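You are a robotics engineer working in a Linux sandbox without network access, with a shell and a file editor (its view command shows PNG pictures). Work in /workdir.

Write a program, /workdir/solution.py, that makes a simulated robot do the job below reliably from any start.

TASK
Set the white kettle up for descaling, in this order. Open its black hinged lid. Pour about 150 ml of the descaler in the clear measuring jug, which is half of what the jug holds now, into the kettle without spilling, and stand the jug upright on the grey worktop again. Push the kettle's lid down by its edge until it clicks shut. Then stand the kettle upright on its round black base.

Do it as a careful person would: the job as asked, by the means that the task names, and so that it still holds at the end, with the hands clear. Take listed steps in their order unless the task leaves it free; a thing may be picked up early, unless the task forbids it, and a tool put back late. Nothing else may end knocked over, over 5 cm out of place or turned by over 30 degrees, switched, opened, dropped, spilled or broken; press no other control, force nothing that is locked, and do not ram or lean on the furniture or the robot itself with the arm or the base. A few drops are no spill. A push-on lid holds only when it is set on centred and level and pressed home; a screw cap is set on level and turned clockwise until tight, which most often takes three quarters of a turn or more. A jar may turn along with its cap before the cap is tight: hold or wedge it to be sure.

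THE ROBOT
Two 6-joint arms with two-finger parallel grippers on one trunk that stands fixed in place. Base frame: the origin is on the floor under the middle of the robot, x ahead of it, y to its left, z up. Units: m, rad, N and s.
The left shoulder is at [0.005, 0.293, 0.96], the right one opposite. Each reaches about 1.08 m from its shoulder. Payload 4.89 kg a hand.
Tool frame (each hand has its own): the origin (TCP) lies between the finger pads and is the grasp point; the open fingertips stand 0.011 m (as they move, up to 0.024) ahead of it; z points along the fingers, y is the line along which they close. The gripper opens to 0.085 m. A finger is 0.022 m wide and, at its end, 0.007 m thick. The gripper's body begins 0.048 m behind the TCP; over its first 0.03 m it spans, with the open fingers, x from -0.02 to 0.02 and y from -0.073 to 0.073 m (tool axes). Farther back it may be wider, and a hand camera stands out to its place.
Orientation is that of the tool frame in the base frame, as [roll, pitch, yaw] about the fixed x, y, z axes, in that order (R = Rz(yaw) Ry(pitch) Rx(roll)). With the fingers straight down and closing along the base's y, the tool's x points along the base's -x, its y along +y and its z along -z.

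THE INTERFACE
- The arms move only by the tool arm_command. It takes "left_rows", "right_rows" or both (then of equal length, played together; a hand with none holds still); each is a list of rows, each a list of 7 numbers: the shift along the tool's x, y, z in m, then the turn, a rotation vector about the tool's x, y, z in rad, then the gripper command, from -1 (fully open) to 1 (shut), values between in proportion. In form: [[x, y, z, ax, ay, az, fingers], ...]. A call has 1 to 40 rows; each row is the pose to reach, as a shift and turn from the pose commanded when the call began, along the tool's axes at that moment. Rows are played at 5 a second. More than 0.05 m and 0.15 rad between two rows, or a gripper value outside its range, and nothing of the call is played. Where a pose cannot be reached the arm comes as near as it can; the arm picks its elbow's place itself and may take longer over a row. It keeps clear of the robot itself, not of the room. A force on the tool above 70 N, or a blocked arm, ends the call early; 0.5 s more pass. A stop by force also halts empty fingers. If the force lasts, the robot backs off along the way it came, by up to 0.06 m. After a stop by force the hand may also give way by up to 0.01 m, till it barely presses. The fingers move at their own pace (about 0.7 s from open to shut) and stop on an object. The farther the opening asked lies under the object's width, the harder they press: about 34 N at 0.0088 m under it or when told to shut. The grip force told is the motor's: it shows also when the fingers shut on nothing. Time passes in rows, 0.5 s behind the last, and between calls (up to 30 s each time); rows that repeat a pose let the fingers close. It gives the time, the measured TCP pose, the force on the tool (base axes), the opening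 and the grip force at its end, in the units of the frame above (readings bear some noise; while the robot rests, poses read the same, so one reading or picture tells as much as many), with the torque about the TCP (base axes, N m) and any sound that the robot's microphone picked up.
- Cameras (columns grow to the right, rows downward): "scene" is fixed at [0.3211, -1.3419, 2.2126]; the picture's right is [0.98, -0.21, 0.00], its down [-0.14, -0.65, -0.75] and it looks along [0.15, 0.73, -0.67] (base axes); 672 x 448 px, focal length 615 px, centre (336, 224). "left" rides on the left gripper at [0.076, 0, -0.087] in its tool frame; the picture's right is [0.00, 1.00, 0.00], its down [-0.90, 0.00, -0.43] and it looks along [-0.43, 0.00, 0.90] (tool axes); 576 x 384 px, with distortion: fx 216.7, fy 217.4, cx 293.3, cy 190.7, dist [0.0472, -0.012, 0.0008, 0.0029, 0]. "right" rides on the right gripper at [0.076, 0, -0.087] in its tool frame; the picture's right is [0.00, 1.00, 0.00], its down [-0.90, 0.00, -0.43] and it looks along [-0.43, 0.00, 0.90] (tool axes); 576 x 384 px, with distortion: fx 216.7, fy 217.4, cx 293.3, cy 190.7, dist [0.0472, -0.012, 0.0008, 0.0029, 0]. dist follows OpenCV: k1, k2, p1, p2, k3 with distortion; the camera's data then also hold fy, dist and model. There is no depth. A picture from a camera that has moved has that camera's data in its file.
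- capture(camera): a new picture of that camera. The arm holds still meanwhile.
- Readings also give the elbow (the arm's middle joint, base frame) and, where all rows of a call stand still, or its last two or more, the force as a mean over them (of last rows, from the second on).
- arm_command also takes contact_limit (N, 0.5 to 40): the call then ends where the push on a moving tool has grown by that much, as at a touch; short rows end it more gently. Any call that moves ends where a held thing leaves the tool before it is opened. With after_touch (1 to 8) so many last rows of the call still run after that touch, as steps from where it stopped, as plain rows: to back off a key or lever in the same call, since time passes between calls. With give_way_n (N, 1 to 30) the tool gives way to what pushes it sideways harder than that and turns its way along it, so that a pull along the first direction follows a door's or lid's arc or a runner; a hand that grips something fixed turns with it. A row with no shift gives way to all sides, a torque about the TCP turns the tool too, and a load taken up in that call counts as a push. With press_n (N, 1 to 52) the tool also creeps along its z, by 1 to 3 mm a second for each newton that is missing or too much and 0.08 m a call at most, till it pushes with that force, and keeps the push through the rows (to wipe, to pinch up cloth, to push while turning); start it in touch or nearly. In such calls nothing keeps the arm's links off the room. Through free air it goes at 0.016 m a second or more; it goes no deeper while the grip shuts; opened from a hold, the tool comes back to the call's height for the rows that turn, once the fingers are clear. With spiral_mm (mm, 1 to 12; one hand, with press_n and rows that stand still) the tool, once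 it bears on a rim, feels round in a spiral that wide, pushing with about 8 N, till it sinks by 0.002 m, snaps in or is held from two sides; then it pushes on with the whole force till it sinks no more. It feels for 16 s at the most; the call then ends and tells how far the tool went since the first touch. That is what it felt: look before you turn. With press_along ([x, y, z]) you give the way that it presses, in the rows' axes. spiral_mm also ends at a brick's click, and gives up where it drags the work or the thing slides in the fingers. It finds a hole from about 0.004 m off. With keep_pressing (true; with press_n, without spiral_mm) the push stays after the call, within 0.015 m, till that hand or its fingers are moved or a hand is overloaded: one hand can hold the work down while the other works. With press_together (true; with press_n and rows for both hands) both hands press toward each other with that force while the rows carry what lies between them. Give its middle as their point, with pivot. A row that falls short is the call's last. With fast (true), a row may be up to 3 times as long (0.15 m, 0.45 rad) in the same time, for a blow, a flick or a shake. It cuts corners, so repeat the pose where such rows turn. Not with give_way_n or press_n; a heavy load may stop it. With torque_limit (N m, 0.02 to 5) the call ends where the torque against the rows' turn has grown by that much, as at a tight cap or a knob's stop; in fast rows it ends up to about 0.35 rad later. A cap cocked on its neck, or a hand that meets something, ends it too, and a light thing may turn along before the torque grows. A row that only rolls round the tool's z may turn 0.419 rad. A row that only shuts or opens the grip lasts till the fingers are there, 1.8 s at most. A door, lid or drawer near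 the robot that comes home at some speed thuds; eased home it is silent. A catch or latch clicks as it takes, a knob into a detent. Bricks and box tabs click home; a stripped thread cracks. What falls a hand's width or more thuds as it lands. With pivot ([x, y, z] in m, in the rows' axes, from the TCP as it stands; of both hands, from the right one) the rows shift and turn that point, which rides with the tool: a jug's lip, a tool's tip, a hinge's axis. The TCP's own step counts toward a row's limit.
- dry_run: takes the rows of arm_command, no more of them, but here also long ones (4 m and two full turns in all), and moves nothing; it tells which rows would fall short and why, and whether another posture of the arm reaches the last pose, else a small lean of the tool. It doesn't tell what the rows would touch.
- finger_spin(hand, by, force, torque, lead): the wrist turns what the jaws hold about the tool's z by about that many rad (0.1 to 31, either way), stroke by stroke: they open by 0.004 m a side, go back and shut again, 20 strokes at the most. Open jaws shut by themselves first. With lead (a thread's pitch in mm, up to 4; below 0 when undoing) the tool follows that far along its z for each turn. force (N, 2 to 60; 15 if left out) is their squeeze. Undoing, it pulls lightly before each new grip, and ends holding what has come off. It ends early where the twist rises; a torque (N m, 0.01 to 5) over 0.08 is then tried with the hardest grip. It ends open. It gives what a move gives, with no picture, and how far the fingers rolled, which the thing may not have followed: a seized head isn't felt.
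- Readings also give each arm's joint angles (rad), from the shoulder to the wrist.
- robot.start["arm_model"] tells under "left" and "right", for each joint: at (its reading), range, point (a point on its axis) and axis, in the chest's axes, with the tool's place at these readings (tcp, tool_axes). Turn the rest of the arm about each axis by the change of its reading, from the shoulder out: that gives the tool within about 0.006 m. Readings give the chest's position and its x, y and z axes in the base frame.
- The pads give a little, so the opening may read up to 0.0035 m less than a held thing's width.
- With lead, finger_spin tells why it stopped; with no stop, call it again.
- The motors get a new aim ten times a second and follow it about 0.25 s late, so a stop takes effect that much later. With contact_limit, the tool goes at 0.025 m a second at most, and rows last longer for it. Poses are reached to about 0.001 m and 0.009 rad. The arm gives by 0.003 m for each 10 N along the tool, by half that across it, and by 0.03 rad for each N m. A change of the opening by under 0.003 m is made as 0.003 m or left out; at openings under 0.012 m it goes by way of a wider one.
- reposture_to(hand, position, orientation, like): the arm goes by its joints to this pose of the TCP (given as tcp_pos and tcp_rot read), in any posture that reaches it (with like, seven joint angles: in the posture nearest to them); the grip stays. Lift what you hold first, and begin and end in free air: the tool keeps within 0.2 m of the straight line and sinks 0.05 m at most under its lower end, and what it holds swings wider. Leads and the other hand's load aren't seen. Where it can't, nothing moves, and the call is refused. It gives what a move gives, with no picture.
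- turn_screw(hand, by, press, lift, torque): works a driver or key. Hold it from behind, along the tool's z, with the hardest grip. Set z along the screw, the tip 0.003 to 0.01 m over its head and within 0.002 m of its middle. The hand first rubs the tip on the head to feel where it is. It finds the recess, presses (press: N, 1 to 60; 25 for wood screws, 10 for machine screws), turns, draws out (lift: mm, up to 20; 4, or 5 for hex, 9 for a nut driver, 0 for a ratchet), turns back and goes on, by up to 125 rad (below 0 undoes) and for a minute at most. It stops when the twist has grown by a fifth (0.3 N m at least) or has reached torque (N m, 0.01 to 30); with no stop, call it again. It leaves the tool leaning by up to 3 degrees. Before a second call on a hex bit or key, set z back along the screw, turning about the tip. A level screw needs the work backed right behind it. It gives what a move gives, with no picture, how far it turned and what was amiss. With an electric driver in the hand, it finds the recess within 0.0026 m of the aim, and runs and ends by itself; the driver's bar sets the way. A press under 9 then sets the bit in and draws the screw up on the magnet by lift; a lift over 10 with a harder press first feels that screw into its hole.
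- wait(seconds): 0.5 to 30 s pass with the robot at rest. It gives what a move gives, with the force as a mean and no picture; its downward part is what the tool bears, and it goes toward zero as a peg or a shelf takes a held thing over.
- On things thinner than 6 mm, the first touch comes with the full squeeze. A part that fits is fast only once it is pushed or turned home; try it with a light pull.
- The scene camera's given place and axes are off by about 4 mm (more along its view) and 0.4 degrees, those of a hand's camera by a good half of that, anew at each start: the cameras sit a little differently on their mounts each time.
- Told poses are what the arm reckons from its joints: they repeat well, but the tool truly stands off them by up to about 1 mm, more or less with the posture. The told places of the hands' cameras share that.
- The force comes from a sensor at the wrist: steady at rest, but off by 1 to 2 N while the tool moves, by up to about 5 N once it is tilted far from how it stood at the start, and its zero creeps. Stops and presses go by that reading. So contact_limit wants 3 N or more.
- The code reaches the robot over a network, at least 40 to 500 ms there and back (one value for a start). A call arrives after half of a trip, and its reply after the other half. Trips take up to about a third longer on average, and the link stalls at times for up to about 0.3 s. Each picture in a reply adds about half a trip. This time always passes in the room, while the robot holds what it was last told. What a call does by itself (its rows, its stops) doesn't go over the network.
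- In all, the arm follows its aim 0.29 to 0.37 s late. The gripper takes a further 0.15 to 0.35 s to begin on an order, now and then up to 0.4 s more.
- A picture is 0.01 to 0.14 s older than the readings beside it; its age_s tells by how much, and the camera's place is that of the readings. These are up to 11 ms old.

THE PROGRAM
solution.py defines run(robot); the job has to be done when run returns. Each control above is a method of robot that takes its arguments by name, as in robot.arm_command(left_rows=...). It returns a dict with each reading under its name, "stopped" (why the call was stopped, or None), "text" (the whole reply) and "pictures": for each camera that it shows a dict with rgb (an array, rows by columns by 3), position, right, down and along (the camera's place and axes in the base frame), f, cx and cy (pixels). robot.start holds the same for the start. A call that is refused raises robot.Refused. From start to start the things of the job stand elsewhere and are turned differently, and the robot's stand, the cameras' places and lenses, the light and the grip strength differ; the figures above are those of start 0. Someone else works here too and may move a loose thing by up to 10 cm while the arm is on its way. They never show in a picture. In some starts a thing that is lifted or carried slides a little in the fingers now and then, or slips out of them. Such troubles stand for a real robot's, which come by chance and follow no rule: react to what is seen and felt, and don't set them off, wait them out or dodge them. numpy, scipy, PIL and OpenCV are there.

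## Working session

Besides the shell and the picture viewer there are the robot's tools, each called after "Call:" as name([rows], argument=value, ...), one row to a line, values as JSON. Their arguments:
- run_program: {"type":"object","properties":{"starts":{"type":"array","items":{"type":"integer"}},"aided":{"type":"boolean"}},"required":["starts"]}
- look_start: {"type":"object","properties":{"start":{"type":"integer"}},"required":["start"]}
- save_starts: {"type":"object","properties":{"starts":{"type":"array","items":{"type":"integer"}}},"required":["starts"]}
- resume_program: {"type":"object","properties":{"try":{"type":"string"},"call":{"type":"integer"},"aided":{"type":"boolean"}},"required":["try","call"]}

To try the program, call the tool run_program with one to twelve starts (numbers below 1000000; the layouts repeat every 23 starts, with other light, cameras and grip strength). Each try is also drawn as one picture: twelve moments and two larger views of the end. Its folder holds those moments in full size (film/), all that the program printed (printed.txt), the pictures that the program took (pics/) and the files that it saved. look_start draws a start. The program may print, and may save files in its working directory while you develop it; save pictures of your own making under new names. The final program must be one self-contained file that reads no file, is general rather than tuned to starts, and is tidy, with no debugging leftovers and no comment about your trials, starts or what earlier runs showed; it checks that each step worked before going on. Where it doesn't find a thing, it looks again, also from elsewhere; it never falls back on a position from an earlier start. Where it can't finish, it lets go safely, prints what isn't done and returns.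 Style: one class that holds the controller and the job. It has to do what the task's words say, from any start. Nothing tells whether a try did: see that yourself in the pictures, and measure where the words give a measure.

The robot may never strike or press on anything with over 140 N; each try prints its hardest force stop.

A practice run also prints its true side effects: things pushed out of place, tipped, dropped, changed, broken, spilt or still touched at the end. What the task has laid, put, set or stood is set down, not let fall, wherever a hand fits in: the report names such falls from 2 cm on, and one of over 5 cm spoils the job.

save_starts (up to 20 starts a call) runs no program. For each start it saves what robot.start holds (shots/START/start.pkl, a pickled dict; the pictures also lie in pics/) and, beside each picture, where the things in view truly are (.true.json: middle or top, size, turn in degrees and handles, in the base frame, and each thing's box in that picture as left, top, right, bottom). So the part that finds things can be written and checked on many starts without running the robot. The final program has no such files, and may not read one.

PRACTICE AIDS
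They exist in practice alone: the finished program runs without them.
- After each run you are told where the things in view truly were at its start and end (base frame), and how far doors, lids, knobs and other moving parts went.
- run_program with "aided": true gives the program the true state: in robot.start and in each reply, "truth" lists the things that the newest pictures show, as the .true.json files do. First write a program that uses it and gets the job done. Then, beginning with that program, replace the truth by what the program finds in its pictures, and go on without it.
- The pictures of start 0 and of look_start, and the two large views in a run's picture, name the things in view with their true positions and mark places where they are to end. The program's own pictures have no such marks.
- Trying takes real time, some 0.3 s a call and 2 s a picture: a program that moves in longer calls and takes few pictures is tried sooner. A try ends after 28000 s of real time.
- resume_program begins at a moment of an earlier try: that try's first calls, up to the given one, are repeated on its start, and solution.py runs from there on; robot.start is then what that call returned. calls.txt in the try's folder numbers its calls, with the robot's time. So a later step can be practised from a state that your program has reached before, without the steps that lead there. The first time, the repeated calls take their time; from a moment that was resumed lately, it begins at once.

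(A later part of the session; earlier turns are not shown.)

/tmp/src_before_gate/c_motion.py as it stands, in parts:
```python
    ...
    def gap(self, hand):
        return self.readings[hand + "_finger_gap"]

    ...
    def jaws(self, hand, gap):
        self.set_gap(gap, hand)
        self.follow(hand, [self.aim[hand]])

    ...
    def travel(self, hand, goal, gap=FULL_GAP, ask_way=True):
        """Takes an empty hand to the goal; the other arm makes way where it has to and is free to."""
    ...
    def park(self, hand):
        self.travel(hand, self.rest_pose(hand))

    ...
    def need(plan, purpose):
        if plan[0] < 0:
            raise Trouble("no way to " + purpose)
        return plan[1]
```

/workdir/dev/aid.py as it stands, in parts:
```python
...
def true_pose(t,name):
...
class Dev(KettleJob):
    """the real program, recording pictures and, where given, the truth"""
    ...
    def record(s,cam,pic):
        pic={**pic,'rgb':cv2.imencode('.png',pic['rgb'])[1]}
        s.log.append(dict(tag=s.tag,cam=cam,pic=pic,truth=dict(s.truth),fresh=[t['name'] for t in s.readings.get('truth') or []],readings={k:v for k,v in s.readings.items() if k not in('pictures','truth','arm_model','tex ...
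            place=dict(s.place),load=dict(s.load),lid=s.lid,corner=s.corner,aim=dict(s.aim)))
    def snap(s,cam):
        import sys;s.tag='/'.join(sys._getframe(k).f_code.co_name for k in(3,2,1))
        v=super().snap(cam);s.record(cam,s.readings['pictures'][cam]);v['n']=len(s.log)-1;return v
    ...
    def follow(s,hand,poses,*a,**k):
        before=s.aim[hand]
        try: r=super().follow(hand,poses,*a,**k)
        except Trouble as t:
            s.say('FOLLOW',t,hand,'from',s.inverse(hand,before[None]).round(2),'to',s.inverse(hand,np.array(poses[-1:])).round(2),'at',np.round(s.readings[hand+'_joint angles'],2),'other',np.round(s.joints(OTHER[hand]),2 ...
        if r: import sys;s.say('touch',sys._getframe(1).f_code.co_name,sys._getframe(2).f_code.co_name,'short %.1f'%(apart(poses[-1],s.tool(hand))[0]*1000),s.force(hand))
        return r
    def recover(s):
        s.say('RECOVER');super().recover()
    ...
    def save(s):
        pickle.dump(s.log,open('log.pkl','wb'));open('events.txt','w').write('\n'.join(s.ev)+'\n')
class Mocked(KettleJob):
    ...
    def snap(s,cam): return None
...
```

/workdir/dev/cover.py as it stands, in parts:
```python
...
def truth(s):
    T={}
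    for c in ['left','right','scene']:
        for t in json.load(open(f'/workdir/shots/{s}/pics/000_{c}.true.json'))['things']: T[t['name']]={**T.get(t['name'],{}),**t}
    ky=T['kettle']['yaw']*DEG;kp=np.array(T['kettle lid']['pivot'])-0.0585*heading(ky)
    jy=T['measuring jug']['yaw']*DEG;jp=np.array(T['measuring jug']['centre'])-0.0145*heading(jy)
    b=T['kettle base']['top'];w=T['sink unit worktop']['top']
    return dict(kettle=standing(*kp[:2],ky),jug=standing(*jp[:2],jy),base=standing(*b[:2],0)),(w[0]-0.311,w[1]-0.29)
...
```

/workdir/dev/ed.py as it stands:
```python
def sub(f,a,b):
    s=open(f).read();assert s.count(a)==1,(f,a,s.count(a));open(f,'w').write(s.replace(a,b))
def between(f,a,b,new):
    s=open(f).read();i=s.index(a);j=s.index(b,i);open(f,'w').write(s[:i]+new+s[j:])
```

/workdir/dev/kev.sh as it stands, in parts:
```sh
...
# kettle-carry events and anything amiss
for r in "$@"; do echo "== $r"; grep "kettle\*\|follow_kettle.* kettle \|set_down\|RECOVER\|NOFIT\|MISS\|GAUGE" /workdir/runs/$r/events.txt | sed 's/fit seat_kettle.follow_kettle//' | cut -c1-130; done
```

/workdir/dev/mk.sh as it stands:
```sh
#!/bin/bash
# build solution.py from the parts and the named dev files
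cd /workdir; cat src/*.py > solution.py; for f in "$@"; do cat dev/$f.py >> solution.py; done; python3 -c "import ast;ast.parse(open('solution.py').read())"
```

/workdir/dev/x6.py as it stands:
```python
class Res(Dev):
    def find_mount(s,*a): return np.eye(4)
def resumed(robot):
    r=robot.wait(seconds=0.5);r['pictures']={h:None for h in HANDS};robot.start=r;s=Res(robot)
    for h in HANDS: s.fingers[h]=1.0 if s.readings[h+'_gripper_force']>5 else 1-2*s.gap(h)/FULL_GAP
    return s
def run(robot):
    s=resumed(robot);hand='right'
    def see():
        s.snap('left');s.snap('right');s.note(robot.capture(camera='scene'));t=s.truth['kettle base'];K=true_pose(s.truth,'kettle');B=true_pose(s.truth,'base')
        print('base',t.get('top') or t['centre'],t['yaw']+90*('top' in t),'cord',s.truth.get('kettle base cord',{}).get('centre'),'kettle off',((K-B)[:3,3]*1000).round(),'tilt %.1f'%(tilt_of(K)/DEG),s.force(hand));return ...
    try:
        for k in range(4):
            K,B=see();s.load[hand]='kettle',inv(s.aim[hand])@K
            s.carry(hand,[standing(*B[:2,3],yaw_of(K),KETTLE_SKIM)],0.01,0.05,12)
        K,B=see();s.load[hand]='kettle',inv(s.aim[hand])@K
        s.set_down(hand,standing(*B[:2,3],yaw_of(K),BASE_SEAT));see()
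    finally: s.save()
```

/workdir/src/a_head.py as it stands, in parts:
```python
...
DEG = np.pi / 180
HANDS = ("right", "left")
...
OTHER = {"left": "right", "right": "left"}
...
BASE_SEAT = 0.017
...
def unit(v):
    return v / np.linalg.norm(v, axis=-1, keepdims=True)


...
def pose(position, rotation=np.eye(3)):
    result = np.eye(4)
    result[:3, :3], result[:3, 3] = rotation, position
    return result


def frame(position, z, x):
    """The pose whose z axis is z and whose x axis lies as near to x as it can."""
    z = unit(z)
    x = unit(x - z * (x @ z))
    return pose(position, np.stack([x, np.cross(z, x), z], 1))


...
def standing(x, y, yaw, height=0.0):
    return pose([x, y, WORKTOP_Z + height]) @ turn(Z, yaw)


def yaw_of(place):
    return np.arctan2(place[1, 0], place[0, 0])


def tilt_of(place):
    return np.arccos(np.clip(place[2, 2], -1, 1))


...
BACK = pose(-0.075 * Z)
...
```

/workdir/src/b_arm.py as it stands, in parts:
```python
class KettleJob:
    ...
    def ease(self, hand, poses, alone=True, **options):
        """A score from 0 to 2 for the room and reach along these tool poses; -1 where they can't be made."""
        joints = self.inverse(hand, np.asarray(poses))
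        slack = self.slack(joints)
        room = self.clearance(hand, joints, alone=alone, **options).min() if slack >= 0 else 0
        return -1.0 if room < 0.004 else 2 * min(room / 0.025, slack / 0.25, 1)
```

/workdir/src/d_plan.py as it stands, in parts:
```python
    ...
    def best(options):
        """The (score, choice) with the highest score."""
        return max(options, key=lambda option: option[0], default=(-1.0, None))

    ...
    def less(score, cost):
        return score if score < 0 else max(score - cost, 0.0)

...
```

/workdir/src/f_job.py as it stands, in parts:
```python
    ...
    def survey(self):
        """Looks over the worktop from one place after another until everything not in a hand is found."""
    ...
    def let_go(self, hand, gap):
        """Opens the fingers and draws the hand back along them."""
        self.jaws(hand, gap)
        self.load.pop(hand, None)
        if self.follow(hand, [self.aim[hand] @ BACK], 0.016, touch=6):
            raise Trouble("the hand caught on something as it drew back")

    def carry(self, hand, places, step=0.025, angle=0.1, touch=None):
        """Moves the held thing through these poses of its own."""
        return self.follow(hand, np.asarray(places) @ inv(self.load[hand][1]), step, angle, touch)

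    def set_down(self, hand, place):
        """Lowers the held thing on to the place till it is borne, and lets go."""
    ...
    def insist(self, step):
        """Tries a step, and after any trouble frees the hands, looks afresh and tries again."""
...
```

```bash
cd /workdir; for r in 036_start13 036_start16; do grep -v " lid \| jug" runs/$r/events.txt | cut -c1-130 | sed 's/seat_kettle.follow_kettle//'; done
```

```text
   21 search survey/look 5 base q0.67/126 err [-2 -3 0|0.0 0.0 -18.9]
   21 search survey/look 5 kettle q0.49/331 err [-2 -2 0|0.0 0.0 0.8]
   31 fit take/reach_for 6 kettle q0.60/54 mv [1 0 -1|0.0 -0.0 -1.1] err [-1 -2 -1|0.0 -0.0 -0.3]
   49 fit  8 kettle* q0.53/112 mv [14 0 -19|-1.0 -6.2 -0.2] err [2 -2 -2|0.2 -1.0 0.2] gap42.9/21
   49 fit  8 base q0.73/44 mv [1 4 0|-0.0 0.0 -1.1] err [0 1 0|-0.0 0.0 -20.0]
   56 fit  10 kettle* q0.49/155 mv [3 1 -4|-0.8 -1.0 -1.0] err [1 2 -1|0.4 -0.2 -1.4] gap44.9/20
   56 fit  10 base q0.57/75 mv [1 -2 -3|-0.1 0.1 0.4] err [1 -2 -3|-0.1 0.1 -19.6]
   64 fit  12 kettle* q0.48/123 mv [-1 -16 1|-1.8 0.2 4.3] err [0 -7 -1|-0.4 -0.1 1.2] gap44.9/21
   64 fit  12 base q0.37/45 mv [0 3 -1|0.0 0.0 -0.3] err [0 0 -1|0.0 0.0 -19.9]
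   71 fit  14 kettle* q0.47/110 mv [-6 -34 7|-5.2 2.6 8.9] err [-4 -1 1|-0.5 -0.2 -3.7] gap43.1/21
   71 fit  14 base q0.60/29 mv [18 9 0|0.0 -0.0 0.5] err [0 1 0|0.0 -0.0 -19.3]
   75 touch carry seat_kettle short 14.1 [ -1.   -2.9 -13.9]
   75 RECOVER
   92 touch carry set_down short 30.8 [  1.3  -1.7 -13.5]
  122 search survey/look 17 base q0.77/112 err [-3 -2 0|0.0 0.0 50.6]
  122 search survey/look 17 kettle q0.50/304 err [-3 -2 0|0.0 0.0 0.9]
  132 fit take/reach_for 18 kettle q0.60/53 mv [1 -1 -1|-0.0 -0.0 -0.7] err [-1 -3 -1|-0.0 -0.0 0.2]
  149 fit  20 kettle* q0.52/113 mv [15 -1 -14|-0.9 -5.9 -1.0] err [1 1 -2|0.2 -1.0 -1.1] gap42.5/21
  149 fit  20 base q0.70/44 mv [4 0 0|0.0 0.0 -2.0] err [0 1 0|-0.0 0.0 48.5]
  155 fit  22 kettle* q0.42/159 mv [18 3 -29|-5.0 -7.3 -8.4] err [1 -2 -2|0.0 -0.5 -0.3] gap49.9/21
  155 fit  22 base q0.56/71 mv [-2 0 -3|0.0 0.1 -0.4] err [-1 -1 -3|-0.0 0.1 48.1]
  164 fit  24 kettle* q0.47/127 mv [-1 -15 2|-2.9 0.4 2.8] err [0 3 0|0.0 0.3 -3.4] gap49.9/20
  164 fit  24 base q0.32/46 mv [2 0 0|-0.0 0.0 -0.0] err [1 1 0|-0.0 0.0 48.1]
  170 touch carry seat_kettle short 10.8 [ -3.6  -2.6 -13. ]
  170 RECOVER
  187 touch carry set_down short 25.2 [  0.4  -0.7 -13.3]
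  215 search survey/look 27 base q0.76/111 err [-2 -3 0|0.0 0.0 -29.9]
  215 search survey/look 27 kettle q0.47/300 err [-2 -2 0|0.0 0.0 0.1]
  225 fit take/reach_for 28 kettle q0.59/53 mv [1 0 -1|0.0 -0.0 0.0] err [0 -2 -1|0.0 -0.0 0.1]
  243 fit  30 kettle* q0.70/33 mv [14 -17 -12|-2.7 -4.9 5.8] err [1 -15 1|-1.1 -0.0 5.9] gap42.5/21
  243 fit  30 base q0.74/41 mv [0 4 0|0.0 -0.0 1.9] err [-1 0 0|-0.0 -0.0 -28.0]
  249 fit  32 kettle* q0.41/122 mv [9 12 -14|-0.2 -4.9 -5.8] err [5 3 -5|0.6 -2.5 -1.2] gap44.9/21
  249 fit  32 base q0.47/66 mv [0 -1 -3|-0.0 0.0 -4.0] err [-1 -1 -3|-0.0 0.0 -32.1]
  256 fit  34 kettle* q0.47/128 mv [-4 -7 3|-0.4 2.0 1.6] err [0 -2 -1|0.3 -0.3 0.2] gap45.1/20
  256 NOFIT  34 base q0.29/36 mv [0 1 -1|-0.0 -0.0 0.5] err [0 0 -1|-0.0 -0.0 -31.5]
  263 fit  36 kettle* q0.49/126 mv [1 -14 0|-1.6 -0.1 5.2] err [1 -2 -2|0.8 -0.5 0.6] gap45.1/22
  263 fit  36 base q0.56/24 mv [0 2 0|0.0 0.0 -0.1] err [0 1 0|0.0 0.0 -32.2]
  267 fit  38 kettle* q0.48/124 mv [-1 -21 3|-3.6 0.7 6.3] err [1 -2 -2|0.9 -0.8 0.4] gap45.1/22
  267 fit  38 base q0.55/24 mv [-1 2 0|-0.0 0.0 2.9] err [0 1 0|-0.0 0.0 -29.3]
  271 fit  40 kettle* q0.49/123 mv [0 -9 1|-2.9 0.8 2.0] err [1 3 -2|0.2 -0.5 -1.9] gap45.1/21
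  271 fit  40 base q0.52/25 mv [-2 3 0|-0.0 -0.0 -0.7] err [-1 1 0|-0.0 -0.0 -30.0]
  275 fit  42 kettle* q0.48/124 mv [1 -1 -2|-0.5 -0.5 -0.0] err [1 4 -2|0.3 -0.4 -2.3] gap45.1/21
  275 fit  42 base q0.53/26 mv [-3 4 0|0.0 0.0 1.1] err [-1 1 0|0.0 0.0 -29.0]
  278 fit  44 kettle* q0.48/124 mv [1 1 0|0.4 -0.2 -0.1] err [2 4 -2|0.5 -0.7 -2.3] gap45.1/20
  278 fit  44 base q0.54/26 mv [0 1 0|0.0 -0.0 0.3] err [-1 1 0|0.0 -0.0 -28.7]
  285 touch carry set_down short 27.8 [-1.7 -4.1 -8.6]
  291 fit  46 kettle q0.50/144 mv [-1 -8 1|1.8 -2.2 5.2] err [0 -3 -2|0.0 -0.7 -0.2]
  291 fit  46 base q0.50/28 mv [-2 0 -1|0.0 0.0 1.1] err [-1 1 -1|0.0 0.0 -27.5]
  291 RECOVER
  325 search survey/look 49 base q0.54/83 err [-2 -2 0|-0.0 -0.0 -179.2]
  325 search survey/look 49 kettle q0.50/310 err [1 -3 1|0.5 -0.3 -0.0]
   21 search survey/look 5 base q0.75/126 err [-1 0 0|0.0 0.0 151.0]
   21 search survey/look 5 kettle q0.43/261 err [-1 0 0|0.0 0.0 0.1]
   35 fit take/reach_for 6 kettle q0.46/76 mv [-1 -2 0|-0.0 -0.0 1.2] err [-2 -1 0|-0.0 -0.0 1.3]
   54 fit inspect/look 7 kettle q0.51/117 mv [1 2 2|0.0 0.0 -0.4] err [-1 0 2|0.0 0.0 -0.1]
   64 fit take/reach_for 8 kettle q0.55/58 mv [2 -3 1|-0.0 -0.0 3.1] err [1 -3 1|-0.0 -0.0 3.0]
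   80 fit  10 kettle* q0.50/108 mv [-1 1 4|-1.2 1.8 -2.7] err [2 0 0|-0.7 -0.7 0.2] gap36.8/36
   80 fit  10 base q0.47/75 mv [-1 1 -1|0.1 -0.0 1.9] err [0 -1 -1|0.0 0.2 152.9]
   85 fit  12 kettle* q0.46/149 mv [-1 -10 0|-1.1 0.3 3.2] err [1 0 0|0.2 -0.4 0.4] gap36.4/36
   85 fit  12 base q0.62/46 mv [1 -1 3|0.0 0.1 -0.6] err [-1 1 3|-0.1 0.1 152.3]
   92 fit  14 kettle* q0.41/156 mv [1 6 0|1.2 -0.3 -1.1] err [1 -2 0|-0.5 -0.7 1.9] gap36.4/36
   92 fit  14 base q0.64/34 mv [-2 -3 2|0.0 0.0 -1.8] err [1 0 2|-0.0 0.0 150.4]
   98 fit  16 kettle* q0.39/151 mv [-1 14 2|2.7 1.1 -4.8] err [0 -1 1|-0.4 0.2 0.7] gap36.4/35
   98 fit  16 base q0.59/28 mv [-11 -19 2|-0.0 -0.0 -2.3] err [1 1 2|0.0 -0.0 148.1]
  103 fit  18 kettle* q0.39/147 mv [-2 5 4|1.2 1.1 -1.9] err [0 0 3|0.3 0.1 1.0] gap36.0/34
  103 NOFIT  18 base q0.29/23 mv [2 -11 1|-0.0 -0.0 -1.2] err [-17 -1 1|0.0 -0.0 146.9]
  106 fit  20 kettle* q0.40/146 mv [-2 3 2|0.2 0.9 -1.2] err [-1 -1 3|0.0 0.4 1.3] gap35.6/32
  106 NOFIT  20 base q0.28/22 mv [2 -10 0|-0.0 -0.0 -2.0] err [-20 -4 0|0.0 -0.0 146.2]
  112 touch carry set_down short 30.8 [ -2.1  -2.  -11.7]
  118 fit  22 kettle q0.48/169 mv [-5 3 9|-2.4 0.6 -3.6] err [1 0 1|0.1 -0.2 0.6]
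  118 NOFIT  22 base q0.21/27 mv [4 -7 0|-0.0 -0.0 1.9] err [-24 -7 0|0.0 -0.0 150.0]
  118 RECOVER
  151 search survey/look 25 base q0.51/70 err [-2 -2 0|0.0 0.0 175.0]
  151 search survey/look 25 kettle q0.51/279 err [1 0 1|-0.3 -0.6 0.2]
```

```bash
cd /workdir; cat > dev/x7.py <<'E'
SPAN,SHIFT=60,0.02
def run(robot):
    s=Dev(robot)
    for c,p in robot.start['pictures'].items(): s.tag='start';s.record(c,p)
    try:
        s.survey()
        B=s.place['base'];along=unit((np.append(s.corner,0)+[0.611,0.325,0]-B[:3,3])*[1,1,0]);root=np.arctan2(*-along[1::-1]);aside=np.cross(Z,along);O=[]
        for hand,flip,lag,lean in itertools.product(HANDS,(1,-1),(45,60,75),(0.25,0.15)):
            grip=frame(np.array([0.085,0,0.016]),-Z-lean*X,flip*Y)@pose(-0.024*Z)
            P=np.array([pose(k*SHIFT*aside)@standing(*B[:2,3],root+(k*SPAN-lag)*DEG)@grip for k in np.linspace(0,1,13)])
            O.append((s.less(s.ease(hand,[P[0]@BACK,*P,P[-1]@BACK],gap=0.035,near='base'),5*(0.25-lean)),(hand,P)))
        hand,P=s.need(s.best(O),'turn')
        s.park(OTHER[hand]);s.travel(hand,P[0]@BACK,0.035);s.snap(hand)
        s.follow(hand,P[:1],0.016,touch=6);s.jaws(hand,0);s.follow(hand,P,0.008,0.08);s.let_go(hand,0.035);s.survey()
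        t=s.truth['kettle base'];print('base',t.get('top') or t['centre'],t['yaw']+90*('top' in t),'cord',s.truth['kettle base cord']['centre'])
        s.insist(s.seat_kettle);s.recover();s.survey()
        t=s.truth['kettle base'];K=true_pose(s.truth,'kettle');print('base',t.get('top') or t['centre'],t['yaw']+90*('top' in t),'kettle',K[:3,3].round(3),'tilt %.1f'%(tilt_of(K)/DEG),'cord',s.truth['kettle base cord']['centre'])
    finally: s.save()
E
dev/mk.sh aid x7
```

```text
(no output)
```

Call:
run_program(starts=[13,16], aided=true)

```text
start 13: the program crashed; ended at 43 s after 14 calls; force stops 0; side effects: kettle base was pushed out of place; kettle base is still touched; picture: runs/037_start13/film.png
truly, at the start (base frame, m): kettle lid middle [0.436, -0.038, 1.109], turned to -0.0 degrees (shut 0.0, open 82.0); measuring jug middle [0.431, 0.192, 0.982], turned -23.0 degrees; kettle middle [0.464, -0.039, 1.008], turned -1.0 degrees; sink unit worktop top [0.649, -0.025, 0.91], turned -90.0 degrees; kettle base top [0.85, -0.078, 0.927], turned 11.0 degrees; kettle switch middle [0.487, -0.136, 0.932], turned to -0.0 degrees (shut 0.0, open 14.0)
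truly, at the end (base frame, m): kettle lid middle [0.436, -0.038, 1.109], turned to -0.0 degrees (shut 0.0, open 82.0); measuring jug middle [0.431, 0.192, 0.982], turned -23.0 degrees; kettle middle [0.464, -0.039, 1.008], turned -1.0 degrees; sink unit worktop top [0.649, -0.025, 0.91], turned -90.0 degrees; kettle base top [0.836, -0.063, 0.926], turned 68.0 degrees; kettle base middle [0.836, -0.063, 0.921], turned 158.0 degrees; kettle base cord middle [0.873, -0.066, 0.968]; kettle plug middle [0.949, 0.01, 1.08], turned -90.0 degrees; kettle switch middle [0.487, -0.136, 0.932], turned to -0.0 degrees (shut 0.0, open 14.0); crumpled cloth middle [0.723, 0.171, 0.942], turned -150.0 degrees; washing-up liquid middle [0.891, 0.215, 1.022], turned -80.0 degrees; top left spares cabinet drawer middle [0.875, -0.504, 0.941], slid to 0.0 (shut 0.0, open 0.117); middle left spares cabinet drawer middle [0.875, -0.504, 0.873], slid to 0.0 (shut 0.0, open 0.117); micro switch middle [0.833, -0.53, 0.864], turned -77.0 degrees; bottom left spares cabinet drawer middle [0.875, -0.504, 0.806], slid to 0.0 (shut 0.0, open 0.117)
truly, parts that move: kettle lid turns from 0 (shut) to 82 (open) degrees: -0 at the start, -0 to -0 on the way, -0 at the end; kettle switch turns from 0 (shut) to 14 (open) degrees: -0 at the start, -0 to -0 on the way, -0 at the end; top left spares cabinet drawer slides from 0 (shut) to 117 (open) mm: 0 at the start, 0 to 0 on the way, 0 at the end; middle left spares cabinet drawer slides from 0 (shut) to 117 (open) mm: 0 at the start, 0 to 0 on the way, 0 at the end; bottom left spares cabinet drawer slides from 0 (shut) to 117 (open) mm: 0 at the start, 0 to 0 on the way, 0 at the end
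Traceback (most recent call last):
  File "solution.py", line 1454, in run
    s.follow(hand,P[:1],0.016,touch=6);s.jaws(hand,0);s.follow(hand,P,0.008,0.08);s.let_go(hand,0.035);s.survey()
                                                      ~~~~~~~~^^^^^^^^^^^^^^^^^^^
  File "solution.py", line 1378, in follow
    try: r=super().follow(hand,poses,*a,**k)
           ~~~~~~~~~~~~~~^^^^^^^^^^^^^^^^^^^
  File "solution.py", line 425, in follow
    raise Trouble(f"the {hand} arm didn't get there: {stopped or 'it fell short'}")
RuntimeError: the right arm didn't get there: stopped in row 25 (right hand): the held thing left the tool; the commanded pose is now the measured one

start 16: the program ran to its end; ended at 212 s after 74 calls; force stops 0; side effects: kettle base was pushed out of place; picture: runs/037_start16/film.png
truly, at the start (base frame, m): kettle lid middle [0.535, -0.199, 1.109], turned to -0.0 degrees (shut 0.0, open 82.0); measuring jug middle [0.525, 0.055, 0.982], turned -86.0 degrees; kettle middle [0.532, -0.171, 1.008], turned 97.0 degrees; sink unit worktop top [0.699, -0.075, 0.91], turned -90.0 degrees; kettle base top [0.876, -0.101, 0.927], turned -2.0 degrees
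truly, at the end (base frame, m): kettle lid middle [0.865, -0.08, 1.128], turned to -0.0 degrees (shut 0.0, open 82.0); measuring jug middle [0.525, 0.055, 0.982], turned -86.0 degrees; kettle middle [0.882, -0.108, 1.029], turned -60.0 degrees; sink unit worktop top [0.699, -0.075, 0.91], turned -90.0 degrees; kettle switch middle [0.813, -0.179, 0.952], turned to 0.0 degrees (shut 0.0, open 14.0); box of wood screws middle [0.911, -0.42, 1.506], turned -90.0 degrees; kettle plug middle [0.999, -0.04, 1.08], turned -90.0 degrees; kettle base cord middle [0.93, -0.101, 0.957]; kettle base middle [0.875, -0.085, 0.921], turned 148.0 degrees
truly, parts that move: kettle lid turns from 0 (shut) to 82 (open) degrees: -0 at the start, -0 to -0 on the way, -0 at the end; kettle switch turns from 0 (shut) to 14 (open) degrees: -0 at the start, -0 to -0 on the way, 0 at the end; top sink unit drawer slides from 0 (shut) to 475 (open) mm: 0 at the start, 0 to 0 on the way, 0 at the end; second sink unit drawer slides from 0 (shut) to 475 (open) mm: 0 at the start, 0 to 0 on the way, 0 at the end; top left spares cabinet drawer slides from 0 (shut) to 117 (open) mm: 0 at the start, 0 to 0 on the way, 0 at the end; middle left spares cabinet drawer slides from 0 (shut) to 117 (open) mm: 0 at the start, 0 to 0 on the way, 0 at the end; tap spout turns from 0 (shut) to 60 (open) degrees: 0 at the start, 0 to 0 on the way, 0 at the end; tap lever turns from 0 (shut) to 40 (open) degrees: -0 at the start, -0 to -0 on the way, -0 at the end
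base [0.869, -0.085, 0.921] 146.0 cord [0.906, -0.094, 0.969]
base [0.875, -0.085, 0.921] 148.0 kettle [ 0.871 -0.086  0.93 ] tilt 2.7 cord [0.93, -0.101, 0.957]
```

```bash
cd /workdir; for r in 037_start13 037_start16; do grep -v " lid \| jug\|survey" runs/$r/events.txt | cut -c1-130 | sed 's/seat_kettle.follow_kettle//'; done
```

```text
   42 FOLLOW the right arm didn't get there: stopped in row 25 (right hand): the held thing left the tool; the commanded pose is n
 [[ 0.31  0.64  1.3   2.17  1.66 -1.21]
 [ 0.3   0.62  1.33  2.19  1.64 -1.31]
 [ 0.28  0.61  1.35  2.2   1.61 -1.41]
 [ 0.27  0.6   1.37  2.21  1.59 -1.51]
 [ 0.25  0.59  1.38  2.22  1.56 -1.61]
 [ 0.23  0.59  1.38  2.22  1.54 -1.71]
 [ 0.22  0.59  1.39  2.21  1.51 -1.81]
 [ 0.2   0.59  1.38  2.2   1.49 -1.91]
 [ 0.19  0.59  1.37  2.19  1.46 -2.01]
 [ 0.17  0.6   1.36  2.17  1.44 -2.11]
 [ 0.16  0.61  1.34  2.14  1.42 -2.21]
 [ 0.15  0.62  1.32  2.12  1.4  -2.31]
 [ 0.14  0.63  1.29  2.09  1.39 -2.41]]
   94 fit take/reach_for 10 kettle q0.46/52 mv [-1 1 3|0.0 -0.1 -0.0] err [-1 1 3|0.0 -0.1 0.3]
  122 fit inspect/look 11 kettle q0.53/117 mv [-1 -1 1|0.1 -0.1 0.1] err [-1 1 1|0.1 -0.1 -0.6]
  131 fit take/reach_for 12 kettle q0.62/54 mv [2 1 2|0.0 0.0 -2.0] err [1 2 2|0.0 0.0 -2.5]
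  148 fit  14 kettle* q0.56/118 mv [-3 -2 4|1.7 2.0 3.4] err [2 0 0|1.2 -0.4 0.1] gap36.4/38
  148 fit  14 base q0.47/77 mv [0 -2 2|0.0 0.0 -2.7] err [0 1 2|-0.0 0.0 175.4]
  153 fit  16 kettle* q0.43/136 mv [-1 15 1|1.0 1.0 -5.7] err [1 2 1|-0.1 0.3 -1.2] gap36.4/39
  153 fit  16 base q0.50/78 mv [0 1 0|0.0 -0.1 0.4] err [0 0 0|0.1 0.0 175.8]
  161 fit  18 kettle* q0.44/111 mv [0 -1 1|-0.1 -0.7 -2.0] err [0 3 1|0.5 -0.4 -3.8] gap36.4/39
  161 fit  18 base q0.57/40 mv [-1 0 0|0.0 0.0 -3.7] err [1 0 0|-0.0 0.1 172.0]
  168 fit  20 kettle* q0.41/123 mv [0 -4 1|-0.3 0.2 3.0] err [2 3 0|0.9 -0.7 -2.3] gap36.4/38
  168 fit  20 base q0.57/29 mv [0 0 0|0.0 0.0 4.2] err [1 1 0|-0.0 0.0 176.2]
  172 fit  22 kettle* q0.41/125 mv [0 -1 0|0.0 -0.0 0.2] err [1 3 0|0.6 -0.4 -2.6] gap36.4/38
  172 fit  22 base q0.55/31 mv [-1 -1 0|-0.0 0.0 0.6] err [1 1 0|-0.0 -0.0 176.8]
  178 touch carry set_down short 29.5 [  0.5  -1.6 -13. ]
  184 fit  24 kettle q0.45/139 mv [3 2 3|1.7 -2.5 1.7] err [0 3 1|0.5 -0.1 -2.7]
  184 fit  24 base q0.57/31 mv [-4 0 1|0.0 0.0 0.8] err [1 2 1|-0.0 0.0 177.5]
  184 RECOVER
```

```bash
cd /workdir; python3 - <<'E'
import sys;sys.path.insert(0,'dev')
from ed import *
sub('dev/x6.py',"        s.set_down(hand,standing(*B[:2,3],yaw_of(K),BASE_SEAT));see()\n","""        print(s.carry(hand,[standing(*B[:2,3],yaw_of(K),BASE_SEAT-0.025)],0.004,touch=8));K,B=see()
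        for k in range(2): s.follow(hand,[pose([-0.018,0.022,0])@s.aim[hand]],0.004);see()
        s.let_go(hand,s.gap(hand)+0.014);see()
""")
E
dev/mk.sh aid x6
```

```text
(no output)
```

Call:
resume_program(try="027_start13", call=105, aided=true)

```text
start 13: the program crashed; ended at 333 s after 4 calls; force stops 0; side effects: kettle is still touched; picture: runs/038_start13/film.png
truly, at the start (base frame, m): kettle lid middle [0.436, -0.038, 1.109], turned to -0.0 degrees (shut 0.0, open 82.0); measuring jug middle [0.431, 0.192, 0.982], turned -23.0 degrees; kettle middle [0.464, -0.039, 1.008], turned -1.0 degrees; sink unit worktop top [0.649, -0.025, 0.91], turned -90.0 degrees; kettle base top [0.85, -0.078, 0.927], turned 11.0 degrees; kettle switch middle [0.487, -0.136, 0.932], turned to -0.0 degrees (shut 0.0, open 14.0)
truly, at the end (base frame, m): kettle lid middle [0.848, -0.057, 1.138], turned to -0.0 degrees (shut 0.0, open 82.0); measuring jug middle [0.431, 0.192, 0.982], turned -23.0 degrees; kettle middle [0.833, -0.031, 1.038], turned 121.0 degrees; sink unit worktop top [0.649, -0.025, 0.91], turned -90.0 degrees; kettle switch middle [0.903, 0.04, 0.962], turned to 0.0 degrees (shut 0.0, open 14.0); kettle plug middle [0.949, 0.01, 1.08], turned -90.0 degrees; crumpled cloth middle [0.723, 0.171, 0.942], turned -150.0 degrees; kettle base cord middle [0.899, -0.091, 0.973]; kettle base middle [0.872, -0.08, 0.921], turned 132.0 degrees; washing-up liquid middle [0.891, 0.215, 1.022], turned -80.0 degrees; tap lever middle [0.889, 0.501, 0.982], turned to -0.0 degrees (shut 0.0, open 40.0)
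truly, parts that move: kettle lid turns from 0 (shut) to 82 (open) degrees: -0 at the start, -0 to -0 on the way, -0 at the end; kettle switch turns from 0 (shut) to 14 (open) degrees: -0 at the start, -0 to -0 on the way, 0 at the end; tap lever turns from 0 (shut) to 40 (open) degrees: -0 at the start, -0 to -0 on the way, -0 at the end
base [0.872, -0.08, 0.921] 132.0 cord [0.899, -0.091, 0.973] kettle off [-25.  26.  30.] tilt 0.9 [ -0.5  -1.5 -13.5]
Traceback (most recent call last):
  File "solution.py", line 1455, in run
    s.carry(hand,[standing(*B[:2,3],yaw_of(K),KETTLE_SKIM)],0.01,0.05,12)
                                              ^^^^^^^^^^^
NameError: name 'KETTLE_SKIM' is not defined. Did you mean: 'KETTLE_GRIP'?
```

```bash
cd /workdir; sed -i 's/KETTLE_SKIM/KETTLE_HOVER/' dev/x6.py; dev/mk.sh aid x6
```

```text
(no output)
```

Call:
resume_program(try="027_start13", call=105, aided=true)

```text
start 13: the program ran to its end; ended at 364 s after 37 calls; force stops 0; side effects: kettle base was pushed out of place; picture: runs/039_start13/film.png
truly, at the start (base frame, m): kettle lid middle [0.436, -0.038, 1.109], turned to -0.0 degrees (shut 0.0, open 82.0); measuring jug middle [0.431, 0.192, 0.982], turned -23.0 degrees; kettle middle [0.464, -0.039, 1.008], turned -1.0 degrees; sink unit worktop top [0.649, -0.025, 0.91], turned -90.0 degrees; kettle base top [0.85, -0.078, 0.927], turned 11.0 degrees; kettle switch middle [0.487, -0.136, 0.932], turned to -0.0 degrees (shut 0.0, open 14.0)
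truly, at the end (base frame, m): kettle lid middle [0.817, -0.071, 1.125], turned to -0.0 degrees (shut 0.0, open 82.0); measuring jug middle [0.431, 0.192, 0.982], turned -23.0 degrees; kettle middle [0.807, -0.045, 1.024], turned 113.0 degrees; sink unit worktop top [0.649, -0.025, 0.91], turned -90.0 degrees; kettle base middle [0.82, -0.079, 0.921], turned 162.0 degrees; crumpled cloth middle [0.723, 0.171, 0.942], turned -150.0 degrees; kettle switch middle [0.887, 0.014, 0.948], turned to 0.0 degrees (shut 0.0, open 14.0); kettle base cord middle [0.89, -0.089, 0.973]; kettle plug middle [0.949, 0.01, 1.08], turned -90.0 degrees; washing-up liquid middle [0.891, 0.215, 1.022], turned -80.0 degrees
truly, parts that move: kettle lid turns from 0 (shut) to 82 (open) degrees: -0 at the start, -0 to -0 on the way, -0 at the end; kettle switch turns from 0 (shut) to 14 (open) degrees: -0 at the start, -0 to -0 on the way, 0 at the end; tap lever turns from 0 (shut) to 40 (open) degrees: -0 at the start, -0 to -0 on the way, -0 at the end
base [0.872, -0.08, 0.921] 132.0 cord [0.899, -0.091, 0.973] kettle off [-25.  26.  30.] tilt 0.9 [ -0.5  -1.5 -13.5]
base [0.872, -0.091, 0.921] 158.0 cord [0.923, -0.099, 0.976] kettle off [-3. 14. 25.] tilt 1.8 [ -2.5  -0.5 -13.6]
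base [0.872, -0.097, 0.921] 166.0 cord [0.929, -0.102, 0.979] kettle off [-0. 10. 28.] tilt 1.7 [ -2.2   0.  -14. ]
base [0.872, -0.103, 0.921] 172.0 cord [0.932, -0.103, 0.979] kettle off [ 1.  9. 27.] tilt 1.2 [ -2.1   0.  -13.6]
base [0.872, -0.107, 0.921] 175.0 cord [0.933, -0.104, 0.981] kettle off [ 1.  7. 30.] tilt 0.5 [ -2.   -0.7 -14.3]
True
base [0.872, -0.111, 0.921] 178.0 cord [0.933, -0.102, 0.978] kettle off [-2.  3. 17.] tilt 0.6 [ -0.6  -1.2 -10.5]
base [0.855, -0.104, 0.921] 174.0 cord [0.917, -0.098, 0.976] kettle off [-6.  8. 22.] tilt 3.4 [  1.8  -5.2 -10.2]
base [0.832, -0.091, 0.921] 167.0 cord [0.899, -0.093, 0.974] kettle off [-5. 10. 26.] tilt 6.1 [ 2.  -5.3 -9.7]
base [0.82, -0.079, 0.921] 162.0 cord [0.89, -0.089, 0.973] kettle off [-1.  8. 16.] tilt 0.2 [ 0.6 -2.5 -0.1]
```

```bash
cd /workdir; cat > /tmp/t3.py <<'E'
import numpy as np
D=[('035/13',11,(-11,12),97,1),('035/16',-2,(-5,15),97,1),('026/16',-2,(-2,-8),-82,0),('026/7',90,(9,-29),37,1),('030',11,(-30,81),-58,0),('033',11,(22,-35),80,0),('027e',11,(22,-54),91,1),('027@105',11,(22,-2),31,0),('025/13',11,(19,36),48,0),('025/16',-2,(46,56),3,0),('036/13',11,(20,32),44,0),('036/16',-2,(46,28),5,0),('037/13',11,(-14,15),57,1),('037/16',-2,(-1,16),60,1),('039',11,(-30,-1),61,1)]
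for skip in [(),('026/16',),('026/16','030'),('026/16','025/16','036/16'),('025/16','036/16')]:
    best=[]
    for ex in range(-250,251,3):
        for ey in range(-250,251,3):
            e=ex+1j*ey;d=[(abs(complex(*c)+e*np.exp(1j*np.radians(y))*(np.exp(1j*np.radians(t))-1)),f) for n,y,c,t,f in D if n not in skip]
            best.append((min(x for x,f in d if f)-max(x for x,f in d if not f),ex,ey,max(x for x,f in d if not f)))
    b=max(best);e=b[1]+1j*b[2];print(skip,np.round(b,1),[(n,f,int(abs(complex(*c)+e*np.exp(1j*np.radians(y))*(np.exp(1j*np.radians(t))-1)))) for n,y,c,t,f in D])
E
python3 /tmp/t3.py
```

```text
() [-15.8  35.   35.   72.9] [('035/13', 1, 83), ('035/16', 1, 80), ('026/16', 0, 72), ('026/7', 1, 57), ('030', 0, 39), ('033', 0, 58), ('027e', 1, 82), ('027@105', 0, 7), ('025/13', 0, 47), ('025/16', 0, 72), ('036/13', 0, 42), ('036/16', 0, 52), ('037/13', 1, 64), ('037/16', 1, 57), ('039', 1, 80)]
('026/16',) [-6.7 62.  38.  74.3] [('035/13', 1, 120), ('035/16', 1, 117), ('026/16', 0, 103), ('026/7', 1, 67), ('030', 0, 18), ('033', 0, 74), ('027e', 1, 95), ('027@105', 0, 21), ('025/13', 0, 69), ('025/16', 0, 73), ('036/13', 0, 62), ('036/16', 0, 54), ('037/13', 1, 88), ('037/16', 1, 82), ('039', 1, 102)]
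('026/16', '030') [-6.7 62.  38.  74.3] [('035/13', 1, 120), ('035/16', 1, 117), ('026/16', 0, 103), ('026/7', 1, 67), ('030', 0, 18), ('033', 0, 74), ('027e', 1, 95), ('027@105', 0, 21), ('025/13', 0, 69), ('025/16', 0, 73), ('036/13', 0, 62), ('036/16', 0, 54), ('037/13', 1, 88), ('037/16', 1, 82), ('039', 1, 102)]
('026/16', '025/16', '036/16') [ 3.4 32.  26.  47.1] [('035/13', 1, 72), ('035/16', 1, 69), ('026/16', 0, 62), ('026/7', 1, 51), ('030', 0, 46), ('033', 0, 46), ('027e', 1, 70), ('027@105', 0, 7), ('025/13', 0, 47), ('025/16', 0, 72), ('036/13', 0, 42), ('036/16', 0, 53), ('037/13', 1, 57), ('037/16', 1, 50), ('039', 1, 71)]
('025/16', '036/16') [-8.8 29.  20.  54.4] [('035/13', 1, 64), ('035/16', 1, 61), ('026/16', 0, 54), ('026/7', 1, 47), ('030', 0, 52), ('033', 0, 39), ('027e', 1, 61), ('027@105', 0, 8), ('025/13', 0, 46), ('025/16', 0, 73), ('036/13', 0, 42), ('036/16', 0, 53), ('037/13', 1, 52), ('037/16', 1, 45), ('039', 1, 65)]
```

```bash
cd /workdir && ls && ls dev src && wc -l src/* && cat dev/mk.sh
```

```text
dev
pics
runs
shots
solution.py
src
start0
dev:
aid.py
base.py
calib.py
camerr.py
cover.py
cover2.py
diag.py
dump.py
e1.py
e10.py
e11.py
e12.py
e2.py
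e3.py
e4.py
e5.py
e6.py
e7.py
e8.py
e9.py
ed.py
fing.py
fing2.py
geo.py
kev.sh
last.sh
logs.py
m_left0.png
m_left1.png
m_right0.png
m_right1.png
m_scene0.png
m_scene1.png
mk.sh
mock.py
mockall.sh
model.json
model.py
mont.py
o.png
o2.png
show.py
sol.py
table.py
tgauge.py
tsearch.py
x1.py
x2.py
x3.py
x4.py
x5.py
x6.py
x7.py

src:
a_head.py
b_arm.py
c_motion.py
d_plan.py
e_vision.py
f_job.py
  195 src/a_head.py
  190 src/b_arm.py
  188 src/c_motion.py
  203 src/d_plan.py
  233 src/e_vision.py
  317 src/f_job.py
 1326 total
#!/bin/bash
# build solution.py from the parts and the named dev files
cd /workdir; cat src/*.py > solution.py; for f in "$@"; do cat dev/$f.py >> solution.py; done; python3 -c "import ast;ast.parse(open('solution.py').read())"
```

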